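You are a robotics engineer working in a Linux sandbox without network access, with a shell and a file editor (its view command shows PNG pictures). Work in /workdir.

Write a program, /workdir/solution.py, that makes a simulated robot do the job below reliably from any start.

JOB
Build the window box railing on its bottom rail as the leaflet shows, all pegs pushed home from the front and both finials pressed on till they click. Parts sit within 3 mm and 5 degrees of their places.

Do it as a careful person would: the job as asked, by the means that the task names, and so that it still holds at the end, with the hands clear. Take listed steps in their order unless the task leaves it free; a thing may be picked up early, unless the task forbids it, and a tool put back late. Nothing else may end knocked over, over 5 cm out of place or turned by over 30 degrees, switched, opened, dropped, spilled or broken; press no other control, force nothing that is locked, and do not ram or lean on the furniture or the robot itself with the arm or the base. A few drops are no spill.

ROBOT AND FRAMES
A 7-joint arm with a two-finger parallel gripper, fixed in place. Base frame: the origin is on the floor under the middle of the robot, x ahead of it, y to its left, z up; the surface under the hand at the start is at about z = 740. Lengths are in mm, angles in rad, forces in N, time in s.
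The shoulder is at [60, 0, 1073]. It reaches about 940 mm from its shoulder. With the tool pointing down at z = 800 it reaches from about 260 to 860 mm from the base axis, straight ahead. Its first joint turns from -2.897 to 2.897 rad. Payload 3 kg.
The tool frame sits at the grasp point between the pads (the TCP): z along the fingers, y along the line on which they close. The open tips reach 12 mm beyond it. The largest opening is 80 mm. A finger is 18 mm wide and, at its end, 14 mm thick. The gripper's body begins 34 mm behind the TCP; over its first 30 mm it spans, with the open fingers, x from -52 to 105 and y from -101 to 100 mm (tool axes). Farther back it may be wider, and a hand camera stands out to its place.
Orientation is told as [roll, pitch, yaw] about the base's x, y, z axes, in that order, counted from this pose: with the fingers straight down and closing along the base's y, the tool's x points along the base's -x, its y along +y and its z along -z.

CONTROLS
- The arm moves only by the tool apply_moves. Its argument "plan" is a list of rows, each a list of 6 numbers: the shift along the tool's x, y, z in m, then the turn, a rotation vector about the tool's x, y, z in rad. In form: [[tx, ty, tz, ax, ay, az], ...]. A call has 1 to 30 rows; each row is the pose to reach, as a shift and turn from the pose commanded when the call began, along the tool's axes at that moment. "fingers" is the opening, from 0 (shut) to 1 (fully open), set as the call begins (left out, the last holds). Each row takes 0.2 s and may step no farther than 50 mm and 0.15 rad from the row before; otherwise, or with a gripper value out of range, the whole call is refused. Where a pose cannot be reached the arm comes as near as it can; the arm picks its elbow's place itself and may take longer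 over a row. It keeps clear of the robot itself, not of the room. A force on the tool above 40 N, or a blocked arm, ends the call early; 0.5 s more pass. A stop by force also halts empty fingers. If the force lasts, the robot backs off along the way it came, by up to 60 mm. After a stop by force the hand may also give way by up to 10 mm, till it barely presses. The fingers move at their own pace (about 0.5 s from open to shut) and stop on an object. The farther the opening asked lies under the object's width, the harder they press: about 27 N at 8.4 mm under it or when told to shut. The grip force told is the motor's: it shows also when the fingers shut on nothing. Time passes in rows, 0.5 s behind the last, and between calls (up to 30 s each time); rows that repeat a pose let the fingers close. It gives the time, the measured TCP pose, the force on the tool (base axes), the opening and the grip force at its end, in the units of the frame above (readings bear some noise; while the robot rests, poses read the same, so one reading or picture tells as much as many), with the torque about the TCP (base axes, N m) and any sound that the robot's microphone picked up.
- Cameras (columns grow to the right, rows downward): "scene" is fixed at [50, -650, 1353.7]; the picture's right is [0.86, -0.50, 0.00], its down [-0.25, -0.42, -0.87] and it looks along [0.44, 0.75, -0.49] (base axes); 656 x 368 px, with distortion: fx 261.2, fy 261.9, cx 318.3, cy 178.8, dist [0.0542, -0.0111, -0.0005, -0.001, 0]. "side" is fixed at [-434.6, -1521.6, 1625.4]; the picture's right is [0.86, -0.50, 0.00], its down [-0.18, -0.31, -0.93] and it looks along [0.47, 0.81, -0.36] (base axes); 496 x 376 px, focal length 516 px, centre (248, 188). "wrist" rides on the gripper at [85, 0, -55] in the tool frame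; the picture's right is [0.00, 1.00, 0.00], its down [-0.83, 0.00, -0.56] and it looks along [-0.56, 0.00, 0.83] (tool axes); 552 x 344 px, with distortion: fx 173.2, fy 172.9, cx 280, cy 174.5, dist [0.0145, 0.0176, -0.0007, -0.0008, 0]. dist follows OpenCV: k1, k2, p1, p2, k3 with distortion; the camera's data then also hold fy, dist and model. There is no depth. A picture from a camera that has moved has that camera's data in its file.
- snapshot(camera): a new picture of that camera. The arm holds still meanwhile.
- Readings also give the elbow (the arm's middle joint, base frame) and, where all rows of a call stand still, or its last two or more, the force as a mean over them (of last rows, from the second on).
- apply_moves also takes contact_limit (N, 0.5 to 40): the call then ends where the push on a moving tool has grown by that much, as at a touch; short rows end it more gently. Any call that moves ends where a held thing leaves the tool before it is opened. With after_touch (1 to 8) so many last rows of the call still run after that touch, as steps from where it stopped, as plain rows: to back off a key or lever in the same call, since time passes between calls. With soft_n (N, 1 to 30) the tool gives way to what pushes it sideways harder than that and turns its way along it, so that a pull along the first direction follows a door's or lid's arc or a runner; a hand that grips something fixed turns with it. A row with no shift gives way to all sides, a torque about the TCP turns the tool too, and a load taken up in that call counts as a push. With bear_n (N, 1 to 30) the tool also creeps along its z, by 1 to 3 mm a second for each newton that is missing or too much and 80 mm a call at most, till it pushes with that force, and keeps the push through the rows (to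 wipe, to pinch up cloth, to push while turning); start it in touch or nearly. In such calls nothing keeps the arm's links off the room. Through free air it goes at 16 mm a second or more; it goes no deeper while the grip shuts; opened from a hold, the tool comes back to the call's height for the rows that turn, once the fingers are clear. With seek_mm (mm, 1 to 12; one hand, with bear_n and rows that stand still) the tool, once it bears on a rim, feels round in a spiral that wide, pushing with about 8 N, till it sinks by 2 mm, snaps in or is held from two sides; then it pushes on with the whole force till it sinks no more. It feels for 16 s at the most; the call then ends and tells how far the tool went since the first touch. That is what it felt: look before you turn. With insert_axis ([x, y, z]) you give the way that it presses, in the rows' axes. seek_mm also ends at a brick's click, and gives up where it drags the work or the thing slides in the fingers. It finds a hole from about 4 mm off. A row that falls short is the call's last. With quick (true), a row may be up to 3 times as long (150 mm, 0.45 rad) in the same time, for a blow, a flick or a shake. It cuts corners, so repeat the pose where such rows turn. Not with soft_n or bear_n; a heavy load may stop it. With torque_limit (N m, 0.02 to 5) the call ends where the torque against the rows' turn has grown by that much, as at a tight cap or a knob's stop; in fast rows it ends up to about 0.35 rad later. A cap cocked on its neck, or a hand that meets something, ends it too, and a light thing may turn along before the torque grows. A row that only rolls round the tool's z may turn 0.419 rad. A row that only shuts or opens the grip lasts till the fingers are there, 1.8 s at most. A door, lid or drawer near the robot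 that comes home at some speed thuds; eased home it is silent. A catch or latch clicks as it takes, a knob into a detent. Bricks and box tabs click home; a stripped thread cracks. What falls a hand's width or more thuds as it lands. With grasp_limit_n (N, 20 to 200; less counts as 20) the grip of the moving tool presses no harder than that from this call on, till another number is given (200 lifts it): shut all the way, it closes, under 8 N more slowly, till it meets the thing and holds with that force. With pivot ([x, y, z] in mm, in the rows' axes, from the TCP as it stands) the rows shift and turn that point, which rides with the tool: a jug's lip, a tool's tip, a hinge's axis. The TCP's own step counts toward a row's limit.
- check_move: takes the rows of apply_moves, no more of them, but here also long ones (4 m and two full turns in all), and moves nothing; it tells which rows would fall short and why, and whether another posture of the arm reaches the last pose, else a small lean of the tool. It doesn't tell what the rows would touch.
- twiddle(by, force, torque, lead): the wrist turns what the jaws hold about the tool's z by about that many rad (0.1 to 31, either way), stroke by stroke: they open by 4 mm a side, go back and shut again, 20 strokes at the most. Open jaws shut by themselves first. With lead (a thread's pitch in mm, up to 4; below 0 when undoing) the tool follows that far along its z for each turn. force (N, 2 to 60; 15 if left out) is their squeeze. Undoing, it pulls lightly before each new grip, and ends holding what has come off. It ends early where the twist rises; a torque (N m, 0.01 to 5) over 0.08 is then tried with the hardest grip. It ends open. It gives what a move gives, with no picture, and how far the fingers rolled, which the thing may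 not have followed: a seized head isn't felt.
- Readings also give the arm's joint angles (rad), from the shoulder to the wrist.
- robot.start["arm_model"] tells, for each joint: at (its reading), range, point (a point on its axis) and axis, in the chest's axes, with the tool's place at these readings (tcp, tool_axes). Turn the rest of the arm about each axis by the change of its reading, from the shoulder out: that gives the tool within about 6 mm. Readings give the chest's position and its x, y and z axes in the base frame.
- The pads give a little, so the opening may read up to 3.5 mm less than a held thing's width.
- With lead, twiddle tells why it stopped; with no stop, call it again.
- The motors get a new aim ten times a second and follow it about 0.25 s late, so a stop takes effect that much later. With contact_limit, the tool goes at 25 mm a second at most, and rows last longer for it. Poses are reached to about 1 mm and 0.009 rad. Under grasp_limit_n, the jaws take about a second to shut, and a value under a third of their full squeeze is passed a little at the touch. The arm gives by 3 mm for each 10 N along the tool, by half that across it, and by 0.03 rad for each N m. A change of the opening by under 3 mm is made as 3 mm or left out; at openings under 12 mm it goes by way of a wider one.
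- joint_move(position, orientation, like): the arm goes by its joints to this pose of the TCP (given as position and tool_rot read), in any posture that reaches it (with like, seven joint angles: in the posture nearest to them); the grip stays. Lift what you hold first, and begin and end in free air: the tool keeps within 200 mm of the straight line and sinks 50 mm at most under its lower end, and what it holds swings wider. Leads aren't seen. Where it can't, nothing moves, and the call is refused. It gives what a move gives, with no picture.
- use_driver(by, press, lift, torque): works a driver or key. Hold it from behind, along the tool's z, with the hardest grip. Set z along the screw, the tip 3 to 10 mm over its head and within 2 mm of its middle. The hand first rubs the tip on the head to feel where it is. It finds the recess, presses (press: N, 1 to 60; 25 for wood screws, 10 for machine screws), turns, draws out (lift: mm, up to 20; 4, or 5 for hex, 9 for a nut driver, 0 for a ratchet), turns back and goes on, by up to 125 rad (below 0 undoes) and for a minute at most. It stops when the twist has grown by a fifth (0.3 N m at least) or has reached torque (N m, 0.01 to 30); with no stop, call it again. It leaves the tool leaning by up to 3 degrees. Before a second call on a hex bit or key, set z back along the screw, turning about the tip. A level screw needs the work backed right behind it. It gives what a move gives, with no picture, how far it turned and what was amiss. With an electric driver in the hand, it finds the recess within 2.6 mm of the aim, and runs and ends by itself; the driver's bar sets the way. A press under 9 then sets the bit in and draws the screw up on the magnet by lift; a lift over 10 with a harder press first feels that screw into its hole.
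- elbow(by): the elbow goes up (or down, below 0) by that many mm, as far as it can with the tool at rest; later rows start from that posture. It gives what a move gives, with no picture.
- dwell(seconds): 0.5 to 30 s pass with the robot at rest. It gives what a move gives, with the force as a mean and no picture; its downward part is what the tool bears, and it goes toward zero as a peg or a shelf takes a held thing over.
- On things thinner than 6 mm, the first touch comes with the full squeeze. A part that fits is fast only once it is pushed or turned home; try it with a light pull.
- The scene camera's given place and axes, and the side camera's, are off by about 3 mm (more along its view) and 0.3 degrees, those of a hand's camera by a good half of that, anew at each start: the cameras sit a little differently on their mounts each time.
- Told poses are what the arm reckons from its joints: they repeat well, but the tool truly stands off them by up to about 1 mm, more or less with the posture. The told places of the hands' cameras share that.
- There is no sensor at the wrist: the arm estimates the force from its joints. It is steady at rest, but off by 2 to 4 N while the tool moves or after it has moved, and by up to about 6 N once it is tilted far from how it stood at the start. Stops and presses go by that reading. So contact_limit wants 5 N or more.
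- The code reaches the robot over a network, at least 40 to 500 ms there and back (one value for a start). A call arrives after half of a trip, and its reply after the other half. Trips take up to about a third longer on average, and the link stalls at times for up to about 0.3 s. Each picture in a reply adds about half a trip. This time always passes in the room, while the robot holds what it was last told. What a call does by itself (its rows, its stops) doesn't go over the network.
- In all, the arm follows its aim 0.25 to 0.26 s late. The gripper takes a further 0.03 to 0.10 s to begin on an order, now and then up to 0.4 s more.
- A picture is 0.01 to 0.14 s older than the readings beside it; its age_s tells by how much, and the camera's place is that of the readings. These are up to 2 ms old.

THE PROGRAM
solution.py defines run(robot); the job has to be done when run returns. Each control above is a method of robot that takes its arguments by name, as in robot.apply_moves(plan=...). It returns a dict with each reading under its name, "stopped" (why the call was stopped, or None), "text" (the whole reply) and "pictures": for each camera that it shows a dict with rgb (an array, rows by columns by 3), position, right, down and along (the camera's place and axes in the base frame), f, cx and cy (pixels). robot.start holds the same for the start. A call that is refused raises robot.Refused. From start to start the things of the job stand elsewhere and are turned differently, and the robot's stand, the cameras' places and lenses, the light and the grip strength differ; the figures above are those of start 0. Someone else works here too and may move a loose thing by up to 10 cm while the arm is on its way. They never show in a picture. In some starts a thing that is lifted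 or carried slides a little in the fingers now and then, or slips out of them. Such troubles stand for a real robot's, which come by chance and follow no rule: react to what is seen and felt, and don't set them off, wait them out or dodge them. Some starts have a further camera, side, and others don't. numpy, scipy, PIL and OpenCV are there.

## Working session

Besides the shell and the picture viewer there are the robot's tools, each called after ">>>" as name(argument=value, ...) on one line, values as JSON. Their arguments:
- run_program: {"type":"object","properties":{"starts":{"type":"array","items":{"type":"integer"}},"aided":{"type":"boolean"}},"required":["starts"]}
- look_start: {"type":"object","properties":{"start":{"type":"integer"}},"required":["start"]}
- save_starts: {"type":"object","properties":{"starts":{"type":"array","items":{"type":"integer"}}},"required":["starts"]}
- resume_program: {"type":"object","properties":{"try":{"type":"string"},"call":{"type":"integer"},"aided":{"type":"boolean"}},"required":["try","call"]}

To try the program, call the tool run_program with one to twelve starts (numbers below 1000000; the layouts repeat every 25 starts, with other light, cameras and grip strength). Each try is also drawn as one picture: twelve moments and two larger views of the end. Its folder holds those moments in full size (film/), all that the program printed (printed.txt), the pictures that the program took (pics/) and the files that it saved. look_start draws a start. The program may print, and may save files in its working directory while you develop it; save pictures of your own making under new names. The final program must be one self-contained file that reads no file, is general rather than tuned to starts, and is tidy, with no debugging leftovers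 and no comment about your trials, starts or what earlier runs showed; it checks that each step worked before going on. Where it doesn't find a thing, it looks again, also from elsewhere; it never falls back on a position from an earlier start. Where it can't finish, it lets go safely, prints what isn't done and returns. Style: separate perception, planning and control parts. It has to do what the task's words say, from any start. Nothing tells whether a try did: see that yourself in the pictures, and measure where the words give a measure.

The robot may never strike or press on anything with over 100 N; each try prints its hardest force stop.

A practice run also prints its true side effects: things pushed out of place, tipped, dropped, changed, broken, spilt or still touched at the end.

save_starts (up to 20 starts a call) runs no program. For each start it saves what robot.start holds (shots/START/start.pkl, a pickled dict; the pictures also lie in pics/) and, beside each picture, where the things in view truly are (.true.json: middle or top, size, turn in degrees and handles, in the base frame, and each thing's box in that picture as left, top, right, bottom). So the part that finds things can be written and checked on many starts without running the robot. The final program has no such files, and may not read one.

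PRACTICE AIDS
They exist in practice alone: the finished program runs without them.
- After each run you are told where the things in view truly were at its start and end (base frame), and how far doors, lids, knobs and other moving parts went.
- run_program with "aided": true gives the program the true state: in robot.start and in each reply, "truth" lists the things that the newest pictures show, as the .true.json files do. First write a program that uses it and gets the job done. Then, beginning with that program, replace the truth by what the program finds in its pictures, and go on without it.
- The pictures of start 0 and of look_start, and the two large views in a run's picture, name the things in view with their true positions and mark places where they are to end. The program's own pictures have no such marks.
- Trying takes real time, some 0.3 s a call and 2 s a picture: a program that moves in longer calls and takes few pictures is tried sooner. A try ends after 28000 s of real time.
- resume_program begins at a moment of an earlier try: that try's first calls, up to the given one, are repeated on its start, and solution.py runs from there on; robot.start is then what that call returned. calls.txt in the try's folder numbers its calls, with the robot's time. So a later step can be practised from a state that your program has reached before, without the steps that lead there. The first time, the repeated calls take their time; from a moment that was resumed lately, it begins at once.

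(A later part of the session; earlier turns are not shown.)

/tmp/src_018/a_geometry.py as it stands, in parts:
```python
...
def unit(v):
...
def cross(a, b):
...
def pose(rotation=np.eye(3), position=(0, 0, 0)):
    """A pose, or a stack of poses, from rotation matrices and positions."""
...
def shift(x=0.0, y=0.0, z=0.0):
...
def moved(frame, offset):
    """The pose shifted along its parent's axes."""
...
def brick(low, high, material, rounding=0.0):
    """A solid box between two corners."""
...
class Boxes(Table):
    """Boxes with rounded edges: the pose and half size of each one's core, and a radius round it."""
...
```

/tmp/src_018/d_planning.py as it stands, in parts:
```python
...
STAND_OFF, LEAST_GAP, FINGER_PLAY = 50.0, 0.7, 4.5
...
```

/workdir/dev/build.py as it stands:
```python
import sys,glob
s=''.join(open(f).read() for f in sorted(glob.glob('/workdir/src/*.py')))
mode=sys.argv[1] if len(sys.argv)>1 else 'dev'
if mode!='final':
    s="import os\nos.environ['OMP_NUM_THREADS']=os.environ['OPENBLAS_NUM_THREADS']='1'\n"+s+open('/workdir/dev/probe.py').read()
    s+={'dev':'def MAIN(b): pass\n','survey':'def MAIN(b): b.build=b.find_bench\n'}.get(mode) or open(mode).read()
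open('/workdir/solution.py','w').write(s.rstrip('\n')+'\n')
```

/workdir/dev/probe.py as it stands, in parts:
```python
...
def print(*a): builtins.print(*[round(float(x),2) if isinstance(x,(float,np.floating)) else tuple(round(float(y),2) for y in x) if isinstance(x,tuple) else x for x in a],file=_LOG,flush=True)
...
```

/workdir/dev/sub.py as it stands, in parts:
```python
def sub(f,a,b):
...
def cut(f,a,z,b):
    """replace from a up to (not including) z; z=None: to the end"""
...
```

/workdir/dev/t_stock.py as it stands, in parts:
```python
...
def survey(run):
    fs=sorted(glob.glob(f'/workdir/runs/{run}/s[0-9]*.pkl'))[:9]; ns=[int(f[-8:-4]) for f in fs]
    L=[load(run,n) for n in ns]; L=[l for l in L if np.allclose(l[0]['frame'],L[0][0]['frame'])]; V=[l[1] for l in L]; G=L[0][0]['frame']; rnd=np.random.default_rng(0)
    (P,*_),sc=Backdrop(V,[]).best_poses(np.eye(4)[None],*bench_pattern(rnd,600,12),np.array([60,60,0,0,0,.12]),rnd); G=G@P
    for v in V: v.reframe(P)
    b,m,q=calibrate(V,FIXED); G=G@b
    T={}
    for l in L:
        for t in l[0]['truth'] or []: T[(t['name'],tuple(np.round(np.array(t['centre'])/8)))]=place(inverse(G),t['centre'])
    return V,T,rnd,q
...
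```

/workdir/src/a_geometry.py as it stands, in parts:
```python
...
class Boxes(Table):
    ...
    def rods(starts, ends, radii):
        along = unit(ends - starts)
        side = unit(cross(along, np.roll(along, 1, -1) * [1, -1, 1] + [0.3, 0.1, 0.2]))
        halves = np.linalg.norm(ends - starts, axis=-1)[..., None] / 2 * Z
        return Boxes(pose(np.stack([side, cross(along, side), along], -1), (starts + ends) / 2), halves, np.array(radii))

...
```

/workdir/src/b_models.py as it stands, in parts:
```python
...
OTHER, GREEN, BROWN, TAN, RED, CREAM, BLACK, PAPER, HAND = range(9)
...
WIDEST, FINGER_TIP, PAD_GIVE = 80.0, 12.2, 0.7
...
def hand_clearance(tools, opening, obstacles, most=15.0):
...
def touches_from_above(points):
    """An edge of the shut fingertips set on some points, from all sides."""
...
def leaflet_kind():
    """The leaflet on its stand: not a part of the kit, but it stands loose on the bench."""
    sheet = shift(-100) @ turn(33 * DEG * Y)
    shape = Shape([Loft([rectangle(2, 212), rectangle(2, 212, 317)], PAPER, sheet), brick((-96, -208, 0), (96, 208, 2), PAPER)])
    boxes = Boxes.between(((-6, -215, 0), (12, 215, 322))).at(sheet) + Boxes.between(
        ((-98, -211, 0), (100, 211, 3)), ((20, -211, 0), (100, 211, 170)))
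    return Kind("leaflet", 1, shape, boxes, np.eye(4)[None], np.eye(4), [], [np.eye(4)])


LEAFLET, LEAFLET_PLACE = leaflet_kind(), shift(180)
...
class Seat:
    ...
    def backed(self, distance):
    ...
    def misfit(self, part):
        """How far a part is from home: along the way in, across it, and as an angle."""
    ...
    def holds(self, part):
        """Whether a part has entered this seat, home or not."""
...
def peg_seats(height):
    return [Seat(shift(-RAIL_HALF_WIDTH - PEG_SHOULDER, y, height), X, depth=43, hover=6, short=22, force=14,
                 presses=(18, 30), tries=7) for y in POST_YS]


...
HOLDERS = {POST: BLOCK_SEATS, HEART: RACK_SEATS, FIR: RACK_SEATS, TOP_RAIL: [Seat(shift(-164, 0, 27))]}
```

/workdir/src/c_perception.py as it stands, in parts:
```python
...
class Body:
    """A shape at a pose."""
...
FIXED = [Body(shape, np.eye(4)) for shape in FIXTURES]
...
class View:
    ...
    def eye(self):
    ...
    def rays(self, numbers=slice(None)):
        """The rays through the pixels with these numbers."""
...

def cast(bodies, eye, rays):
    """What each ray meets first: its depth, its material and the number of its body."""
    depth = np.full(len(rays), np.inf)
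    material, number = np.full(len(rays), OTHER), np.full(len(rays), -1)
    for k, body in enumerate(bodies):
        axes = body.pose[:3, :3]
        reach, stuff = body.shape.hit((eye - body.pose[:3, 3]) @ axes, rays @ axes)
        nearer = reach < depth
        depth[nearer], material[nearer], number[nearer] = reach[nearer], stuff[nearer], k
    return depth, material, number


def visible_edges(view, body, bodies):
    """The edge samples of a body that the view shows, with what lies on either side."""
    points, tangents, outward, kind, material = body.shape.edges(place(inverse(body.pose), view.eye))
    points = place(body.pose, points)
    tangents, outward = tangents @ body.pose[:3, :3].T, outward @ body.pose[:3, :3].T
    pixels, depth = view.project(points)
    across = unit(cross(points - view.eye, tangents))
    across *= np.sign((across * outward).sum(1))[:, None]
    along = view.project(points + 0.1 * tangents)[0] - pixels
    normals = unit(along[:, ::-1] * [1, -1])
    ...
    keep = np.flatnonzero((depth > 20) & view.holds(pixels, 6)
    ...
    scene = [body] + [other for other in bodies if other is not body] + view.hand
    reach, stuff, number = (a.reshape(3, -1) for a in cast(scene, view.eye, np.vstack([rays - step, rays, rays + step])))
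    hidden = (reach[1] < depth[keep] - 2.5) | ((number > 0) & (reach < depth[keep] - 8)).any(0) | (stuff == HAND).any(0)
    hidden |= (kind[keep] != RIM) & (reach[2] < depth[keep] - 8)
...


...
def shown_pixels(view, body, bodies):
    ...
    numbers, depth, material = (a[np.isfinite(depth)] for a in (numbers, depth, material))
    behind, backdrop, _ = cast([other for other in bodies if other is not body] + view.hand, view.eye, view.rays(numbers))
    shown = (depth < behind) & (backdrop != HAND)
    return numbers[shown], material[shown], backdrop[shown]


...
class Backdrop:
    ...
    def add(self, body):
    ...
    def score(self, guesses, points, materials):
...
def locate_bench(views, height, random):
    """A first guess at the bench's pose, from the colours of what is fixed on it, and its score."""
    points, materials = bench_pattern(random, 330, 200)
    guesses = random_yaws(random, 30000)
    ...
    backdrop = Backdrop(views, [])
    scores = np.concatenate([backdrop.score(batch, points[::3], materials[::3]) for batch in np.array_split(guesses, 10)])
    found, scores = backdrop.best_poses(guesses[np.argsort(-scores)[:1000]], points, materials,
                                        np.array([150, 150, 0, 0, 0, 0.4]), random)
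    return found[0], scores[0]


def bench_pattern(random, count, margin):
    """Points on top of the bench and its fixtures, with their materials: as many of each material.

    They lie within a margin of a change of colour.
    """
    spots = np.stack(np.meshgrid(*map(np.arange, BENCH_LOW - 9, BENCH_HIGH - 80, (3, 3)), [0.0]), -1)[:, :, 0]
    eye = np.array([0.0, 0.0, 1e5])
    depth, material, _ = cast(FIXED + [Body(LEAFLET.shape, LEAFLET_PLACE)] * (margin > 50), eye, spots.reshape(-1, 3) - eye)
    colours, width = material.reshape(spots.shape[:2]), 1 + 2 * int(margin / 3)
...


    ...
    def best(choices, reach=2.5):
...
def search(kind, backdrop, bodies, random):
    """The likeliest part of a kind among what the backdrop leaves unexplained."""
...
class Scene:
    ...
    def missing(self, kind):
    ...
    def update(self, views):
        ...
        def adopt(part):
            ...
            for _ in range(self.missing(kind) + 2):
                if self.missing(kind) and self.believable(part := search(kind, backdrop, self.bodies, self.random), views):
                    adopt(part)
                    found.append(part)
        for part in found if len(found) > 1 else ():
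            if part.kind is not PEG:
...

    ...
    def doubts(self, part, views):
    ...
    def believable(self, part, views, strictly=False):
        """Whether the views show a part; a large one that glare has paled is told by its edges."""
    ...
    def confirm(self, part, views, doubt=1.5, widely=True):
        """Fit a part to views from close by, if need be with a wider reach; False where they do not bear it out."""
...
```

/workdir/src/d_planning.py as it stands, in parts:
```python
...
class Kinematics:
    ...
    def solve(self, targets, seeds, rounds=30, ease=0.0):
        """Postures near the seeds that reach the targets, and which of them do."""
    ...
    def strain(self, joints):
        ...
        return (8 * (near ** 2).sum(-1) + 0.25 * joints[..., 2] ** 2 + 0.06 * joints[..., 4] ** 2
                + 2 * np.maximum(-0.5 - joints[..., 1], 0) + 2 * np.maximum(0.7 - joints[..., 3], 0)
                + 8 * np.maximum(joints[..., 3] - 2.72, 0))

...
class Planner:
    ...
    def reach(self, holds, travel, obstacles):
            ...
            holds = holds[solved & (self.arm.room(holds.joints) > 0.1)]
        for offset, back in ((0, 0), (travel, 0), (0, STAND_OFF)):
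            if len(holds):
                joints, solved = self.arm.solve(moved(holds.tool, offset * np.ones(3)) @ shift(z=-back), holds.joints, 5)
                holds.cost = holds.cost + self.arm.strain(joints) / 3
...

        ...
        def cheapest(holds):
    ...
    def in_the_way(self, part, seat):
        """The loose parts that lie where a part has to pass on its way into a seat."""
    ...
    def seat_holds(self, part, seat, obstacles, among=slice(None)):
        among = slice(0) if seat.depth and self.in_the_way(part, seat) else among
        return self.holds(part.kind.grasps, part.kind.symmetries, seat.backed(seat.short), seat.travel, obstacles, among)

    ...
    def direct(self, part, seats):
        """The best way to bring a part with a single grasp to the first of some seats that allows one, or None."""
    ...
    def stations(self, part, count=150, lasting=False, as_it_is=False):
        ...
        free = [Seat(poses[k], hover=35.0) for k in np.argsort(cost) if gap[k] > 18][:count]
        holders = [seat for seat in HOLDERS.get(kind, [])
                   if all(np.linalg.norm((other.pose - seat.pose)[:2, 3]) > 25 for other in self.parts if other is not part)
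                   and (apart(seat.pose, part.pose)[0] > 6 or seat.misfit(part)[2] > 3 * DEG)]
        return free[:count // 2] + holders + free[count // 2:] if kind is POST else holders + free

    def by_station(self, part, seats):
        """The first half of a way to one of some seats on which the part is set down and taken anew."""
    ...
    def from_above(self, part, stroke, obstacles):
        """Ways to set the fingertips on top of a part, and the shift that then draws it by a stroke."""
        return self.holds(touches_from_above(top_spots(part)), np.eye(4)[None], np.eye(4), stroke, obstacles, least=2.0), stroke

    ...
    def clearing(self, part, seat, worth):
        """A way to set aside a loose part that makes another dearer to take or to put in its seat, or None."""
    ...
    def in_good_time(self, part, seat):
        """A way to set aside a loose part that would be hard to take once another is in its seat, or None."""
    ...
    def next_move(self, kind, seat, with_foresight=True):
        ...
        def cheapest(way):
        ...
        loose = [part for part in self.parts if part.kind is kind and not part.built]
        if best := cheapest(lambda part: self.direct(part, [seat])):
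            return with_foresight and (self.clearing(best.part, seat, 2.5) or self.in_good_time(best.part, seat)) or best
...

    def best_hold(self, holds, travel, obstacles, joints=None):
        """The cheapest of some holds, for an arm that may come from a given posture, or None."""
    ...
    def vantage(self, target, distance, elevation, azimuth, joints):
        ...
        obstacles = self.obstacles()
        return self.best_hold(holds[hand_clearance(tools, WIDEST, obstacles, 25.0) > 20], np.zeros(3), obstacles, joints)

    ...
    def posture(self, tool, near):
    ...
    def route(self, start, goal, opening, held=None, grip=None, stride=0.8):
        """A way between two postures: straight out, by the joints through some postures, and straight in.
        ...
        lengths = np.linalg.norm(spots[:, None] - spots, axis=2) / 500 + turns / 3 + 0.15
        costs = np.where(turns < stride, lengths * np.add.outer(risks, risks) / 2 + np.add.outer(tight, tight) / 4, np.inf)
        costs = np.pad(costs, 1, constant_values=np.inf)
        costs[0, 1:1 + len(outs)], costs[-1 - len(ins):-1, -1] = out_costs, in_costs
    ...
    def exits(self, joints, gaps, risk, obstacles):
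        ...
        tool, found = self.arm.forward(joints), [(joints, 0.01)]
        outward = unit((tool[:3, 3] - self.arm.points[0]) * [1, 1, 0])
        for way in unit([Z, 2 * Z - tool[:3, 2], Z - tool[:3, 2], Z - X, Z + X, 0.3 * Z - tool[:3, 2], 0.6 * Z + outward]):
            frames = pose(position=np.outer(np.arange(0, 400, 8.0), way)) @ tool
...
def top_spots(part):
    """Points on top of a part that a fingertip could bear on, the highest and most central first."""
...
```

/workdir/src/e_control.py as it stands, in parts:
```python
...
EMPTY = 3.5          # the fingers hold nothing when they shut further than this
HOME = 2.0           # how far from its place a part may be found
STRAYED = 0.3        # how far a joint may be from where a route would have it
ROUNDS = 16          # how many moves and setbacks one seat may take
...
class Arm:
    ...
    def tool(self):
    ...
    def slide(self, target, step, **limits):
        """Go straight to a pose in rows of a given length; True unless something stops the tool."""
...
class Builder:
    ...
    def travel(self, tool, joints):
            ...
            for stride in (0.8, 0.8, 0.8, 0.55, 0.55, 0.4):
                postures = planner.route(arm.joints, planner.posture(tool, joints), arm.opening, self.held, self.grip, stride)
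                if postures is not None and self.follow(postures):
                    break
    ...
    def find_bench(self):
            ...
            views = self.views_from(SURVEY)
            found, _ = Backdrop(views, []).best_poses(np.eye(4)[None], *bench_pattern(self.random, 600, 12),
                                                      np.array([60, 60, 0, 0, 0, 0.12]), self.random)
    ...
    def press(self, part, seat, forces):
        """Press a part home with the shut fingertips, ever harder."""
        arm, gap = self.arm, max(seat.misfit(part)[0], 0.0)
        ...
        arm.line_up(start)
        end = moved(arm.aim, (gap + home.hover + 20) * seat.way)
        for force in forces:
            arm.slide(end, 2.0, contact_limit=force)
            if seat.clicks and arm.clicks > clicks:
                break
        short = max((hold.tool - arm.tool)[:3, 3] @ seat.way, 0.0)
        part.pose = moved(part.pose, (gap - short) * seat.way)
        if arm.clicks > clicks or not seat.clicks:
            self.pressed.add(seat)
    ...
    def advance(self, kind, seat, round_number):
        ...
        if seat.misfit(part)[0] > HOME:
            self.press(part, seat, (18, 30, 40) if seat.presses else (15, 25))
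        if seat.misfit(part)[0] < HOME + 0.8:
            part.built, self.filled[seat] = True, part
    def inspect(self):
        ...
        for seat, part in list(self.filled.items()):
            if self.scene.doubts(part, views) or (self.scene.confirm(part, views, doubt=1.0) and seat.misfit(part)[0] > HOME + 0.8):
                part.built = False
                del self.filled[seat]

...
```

```bash
cd /workdir; cat > dev/q.py <<'E'
from sub import *
sub('e','''        """Press a part home with the shut fingertips, ever harder."""''','''        """Press a part with the shut fingertips, ever harder, till it clicks or is home and yields no more."""''')
sub('e','''        end = moved(arm.aim, (gap + home.hover + 20) * seat.way)
        for force in forces:
            arm.slide(end, 2.0, contact_limit=force)
            if seat.clicks and arm.clicks > clicks:
                break
        short = max((hold.tool - arm.tool)[:3, 3] @ seat.way, 0.0)
        part.pose = moved(part.pose, (gap - short) * seat.way)
''','''        short = gap + home.hover
        end = moved(arm.aim, (short + 20) * seat.way)
        for force in forces:
            arm.slide(end, 2.0, contact_limit=force)
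            before, short = short, (hold.tool - arm.tool)[:3, 3] @ seat.way
            if (arm.clicks > clicks) if seat.clicks else (before - short < 2.2 and short < 2.5):
                break
        part.pose = moved(part.pose, (gap - max(short, 0.0)) * seat.way)
''')
sub('b','presses=(18, 30), tries=7','presses=(18, 30, 38, 40), tries=7')
sub('e','''(18, 30, 40) if seat.presses else (15, 25))''','''seat.presses or (15, 25))''')
sub('d','''                + 2 * np.maximum(-0.5 - joints[..., 1], 0) + 2 * np.maximum(0.7 - joints[..., 3], 0)
                + 8 * np.maximum(joints[..., 3] - 2.72, 0))''','''                + 2 * np.maximum(-0.5 - joints[..., 1], 0) + 8 * np.maximum(joints[..., 3] - 2.72, 0))''')
# long lines
sub('a','''        return Boxes(pose(np.stack([side, cross(along, side), along], -1), (starts + ends) / 2), halves, np.array(radii))''',
'''        poses = pose(np.stack([side, cross(along, side), along], -1), (starts + ends) / 2)
        return Boxes(poses, halves, np.array(radii))''')
sub('b','''PAPER, sheet), brick((-96, -208, 0), (96, 208, 2), PAPER)])''','''PAPER, sheet),
                   brick((-96, -208, 0), (96, 208, 2), PAPER)])''')
sub('c','''    reach, stuff, number = (a.reshape(3, -1) for a in cast(scene, view.eye, np.vstack([rays - step, rays, rays + step])))
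''','''    hits = cast(scene, view.eye, np.vstack([rays - step, rays, rays + step]))
    reach, stuff, number = (column.reshape(3, -1) for column in hits)
''')
sub('c','''    behind, backdrop, _ = cast([other for other in bodies if other is not body] + view.hand, view.eye, view.rays(numbers))
''','''    others = [other for other in bodies if other is not body] + view.hand
    behind, backdrop, _ = cast(others, view.eye, view.rays(numbers))
''')
sub('c','''    scores = np.concatenate([backdrop.score(batch, points[::3], materials[::3]) for batch in np.array_split(guesses, 10)])
''','''    scores = np.concatenate([backdrop.score(batch, points[::3], materials[::3])
                             for batch in np.array_split(guesses, 10)])
''')
sub('c','''def bench_pattern(random, count, margin):
    """Points on top of the bench and its fixtures, with their materials: as many of each material.

    They lie within a margin of a change of colour.
    """''','''def bench_pattern(bodies, count, margin, random):
    """Points on top of the bench and some bodies on it, with their materials, near to where the colour changes."""''')
sub('c','''cast(FIXED + [Body(LEAFLET.shape, LEAFLET_PLACE)] * (margin > 50), eye,''','''cast(bodies, eye,''')
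sub('c','''bench_pattern(random, 330, 200)''','''bench_pattern(FIXED + [Body(LEAFLET.shape, LEAFLET_PLACE)], 330, 200, random)''')
sub('e','''*bench_pattern(self.random, 600, 12),''','''*bench_pattern(FIXED, 600, 12, self.random),''')
sub('c','''                if self.missing(kind) and self.believable(part := search(kind, backdrop, self.bodies, self.random), views):
                    adopt(part)
                    found.append(part)
''','''                if self.missing(kind):
                    part = search(kind, backdrop, self.bodies, self.random)
                    if self.believable(part, views):
                        adopt(part)
                        found.append(part)
''')
sub('d','''        for offset, back in ((0, 0), (travel, 0), (0, STAND_OFF)):
            if len(holds):
                joints, solved = self.arm.solve(moved(holds.tool, offset * np.ones(3)) @ shift(z=-back), holds.joints, 5)''',
'''        for share, back in ((0, 0), (1, 0), (0, STAND_OFF)):
            if len(holds):
                joints, solved = self.arm.solve(moved(holds.tool, share * travel) @ shift(z=-back), holds.joints, 5)''')
sub('d','''        among = slice(0) if seat.depth and self.in_the_way(part, seat) else among
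        return self.holds(part.kind.grasps, part.kind.symmetries, seat.backed(seat.short), seat.travel, obstacles, among)''',
'''        """The holds on a part as it is let go in a seat; none if something lies in its way."""
        kind, among = part.kind, slice(0) if seat.depth and self.in_the_way(part, seat) else among
        return self.holds(kind.grasps, kind.symmetries, seat.backed(seat.short), seat.travel, obstacles, among)''')
sub('d','''        holders = [seat for seat in HOLDERS.get(kind, [])
                   if all(np.linalg.norm((other.pose - seat.pose)[:2, 3]) > 25 for other in self.parts if other is not part)
''','''        others = [other for other in self.parts if other is not part]
        holders = [seat for seat in HOLDERS.get(kind, [])
                   if all(np.linalg.norm((other.pose - seat.pose)[:2, 3]) > 25 for other in others)
''')
sub('d','''        return self.holds(touches_from_above(top_spots(part)), np.eye(4)[None], np.eye(4), stroke, obstacles, least=2.0), stroke''',
'''        grasps = touches_from_above(top_spots(part))
        return self.holds(grasps, np.eye(4)[None], np.eye(4), stroke, obstacles, least=2.0), stroke''')
cut('d','''        if best := cheapest(lambda part: self.direct(part, [seat])):''','''    def best_hold(''','''        best = cheapest(lambda part: self.direct(part, [seat]))
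        if best and with_foresight:
            return self.clearing(best.part, seat, 2.5) or self.in_good_time(best.part, seat) or best
        return (best
                or cheapest(lambda part: next(filter(None, map(self.aside, self.in_the_way(part, seat))), None))
                or cheapest(lambda part: self.clearing(part, seat, 20.0))
                or cheapest(lambda part: self.by_station(part, [seat]))
                or cheapest(lambda part: self.clearing(part, seat, 0.2))
                or cheapest(self.aside))

''')
sub('d','''        return self.best_hold(holds[hand_clearance(tools, WIDEST, obstacles, 25.0) > 20], np.zeros(3), obstacles, joints)''',
'''        holds = holds[hand_clearance(tools, WIDEST, obstacles, 25.0) > 20]
        return self.best_hold(holds, np.zeros(3), obstacles, joints)''')
sub('d','''        costs = np.where(turns < stride, lengths * np.add.outer(risks, risks) / 2 + np.add.outer(tight, tight) / 4, np.inf)
        costs = np.pad(costs, 1, constant_values=np.inf)''','''        costs = lengths * np.add.outer(risks, risks) / 2 + np.add.outer(tight, tight) / 4
        costs = np.pad(np.where(turns < stride, costs, np.inf), 1, constant_values=np.inf)''')
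sub('d','''        outward = unit((tool[:3, 3] - self.arm.points[0]) * [1, 1, 0])
        for way in unit([Z, 2 * Z - tool[:3, 2], Z - tool[:3, 2], Z - X, Z + X, 0.3 * Z - tool[:3, 2], 0.6 * Z + outward]):''',
'''        back, outward = -tool[:3, 2], unit((tool[:3, 3] - self.arm.points[0]) * [1, 1, 0])
        for way in unit([Z, 2 * Z + back, Z + back, Z - X, Z + X, 0.3 * Z + back, 0.6 * Z + outward]):''')
sub('e','''                postures = planner.route(arm.joints, planner.posture(tool, joints), arm.opening, self.held, self.grip, stride)
''','''                goal = planner.posture(tool, joints)
                postures = planner.route(arm.joints, goal, arm.opening, self.held, self.grip, stride)
''')
sub('e','''            if self.scene.doubts(part, views) or (self.scene.confirm(part, views, doubt=1.0) and seat.misfit(part)[0] > HOME + 0.8):
''','''            if self.scene.doubts(part, views) or (self.scene.confirm(part, views, doubt=1.0)
                                                  and seat.misfit(part)[0] > NEARLY_HOME):
''')
sub('e','''        if seat.misfit(part)[0] < HOME + 0.8:''','''        if seat.misfit(part)[0] < NEARLY_HOME:''')
sub('e','''HOME = 2.0           # how far from its place a part may be found
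''','''HOME = 2.0           # a part that is found farther than this from home is pressed
NEARLY_HOME = 2.8    # and one that is farther than this afterwards is not in place
''')
E
PYTHONPATH=dev python dev/q.py; sed -i 's/bench_pattern(rnd,600,12)/bench_pattern(FIXED,600,12,rnd)/' dev/t_stock.py dev/t_survey.py; awk 'length>120{print FILENAME":"FNR": "length}' src/*.py; sed -n '/^class Seat/,/^STEPS/p' src/b_models.py | tail -n +12
cat > dev/unused.py <<'E'
import ast,glob,collections,re
s=''.join(open(f).read() for f in sorted(glob.glob('/workdir/src/*.py'))); t=ast.parse(s)
use=collections.Counter(n.id if isinstance(n,ast.Name) else n.attr for n in ast.walk(t) if isinstance(n,(ast.Name,ast.Attribute)) and isinstance(n.ctx,ast.Load))
for n in ast.walk(t):
    if isinstance(n,(ast.FunctionDef,ast.ClassDef)) and not use[n.name] and not n.name.startswith('__'): print('unused def',n.name)
    if isinstance(n,ast.alias) and not use[n.asname or n.name]: print('unused import',n.name)
    if isinstance(n,(ast.Name,ast.Attribute)) and isinstance(n.ctx,ast.Store):
        k=n.id if isinstance(n,ast.Name) else n.attr
        if not use[k] and k!='_': print('unused name',k,n.lineno)
    if isinstance(n,ast.FunctionDef):
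        loc=collections.Counter(m.id for m in ast.walk(n) if isinstance(m,ast.Name) and isinstance(m.ctx,ast.Load))
        for k in {a.arg for a in n.args.args}|{m.id for m in ast.walk(n) if isinstance(m,ast.Name) and isinstance(m.ctx,ast.Store)}:
            if not loc[k] and k not in('_','self'): print('unused local',n.name,k)
E
python dev/unused.py
```

```text
    tries: int = 13       # at how many spots the mouth is felt for

    @property
    def travel(self):
        """The shift from where the part is let go back to where it is lined up."""
        return -self.way * (self.depth + self.hover - self.short)

    def backed(self, distance):
        return moved(self.pose, -distance * self.way)

    def misfit(self, part):
        """How far a part is from home: along the way in, across it, and as an angle."""
        offset = (self.pose - part.pose)[:3, 3]
        along = offset @ self.way
        angle = apart(self.pose @ part.kind.symmetries, part.pose)[1].min()
        if len(part.kind.symmetries) > 2:
            angle = np.arccos(np.clip(self.way @ part.pose[:3, :3] @ self.way, -1, 1))
        return along, np.linalg.norm(offset - along * self.way), angle

    def holds(self, part):
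        """Whether a part has entered this seat, home or not."""
        along, across, angle = self.misfit(part)
        return -6 < along < self.depth - 3 and across < 7 and angle < 12 * DEG


def peg_seats(height):
    return [Seat(shift(-RAIL_HALF_WIDTH - PEG_SHOULDER, y, height), X, depth=43, hover=6, short=22, force=14,
                 presses=(18, 30, 38, 40), tries=7) for y in POST_YS]


def board_seats(ys):
    return [Seat(shift(0, y, BOARD_HEIGHT), depth=22, force=12, catch=1.8) for y in ys]


STEPS = (
unused def run
```

```bash
cd /workdir; python dev/build.py dev; python -c "
import ast;ast.parse(open('solution.py').read())"; cd dev; python t_plan.py 7 13 | cut -c1-150
```

```text
== 7
  post 102,-351,17 > -227,-290,17 c4.2 tilt 10,9 4s 
  post -227,-290,17 > 0,-200,130 c2.8 tilt 9,99 8s 
  peg -61,-281,21 > -10,200,45 c1.8 tilt 18,33 9s 
  peg -63,-317,21 > -10,-200,45 c1.8 tilt 21,33 9s  | total 66 route mean/max [0.66 3.47 3.  ] [1.06 7.   5.  ]
== 13
  peg -63,-389,21 > -10,200,45 c2.2 tilt 24,33 12s 
  peg -62,-353,21 > -10,-200,45 c1.8 tilt 22,20 17s 
  top rail -155,0,27 > 0,0,200 c0.2 tilt 0,0 14s 
  peg -63,-317,21 > -10,200,200 c1.2 tilt 20,9 9s 
  finial -155,-300,24 > -197,-297,24 c0.1 tilt 4,4 10s  | total 105 route mean/max [0.95 3.71 2.94] [2.21 6.   6.  ]
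```

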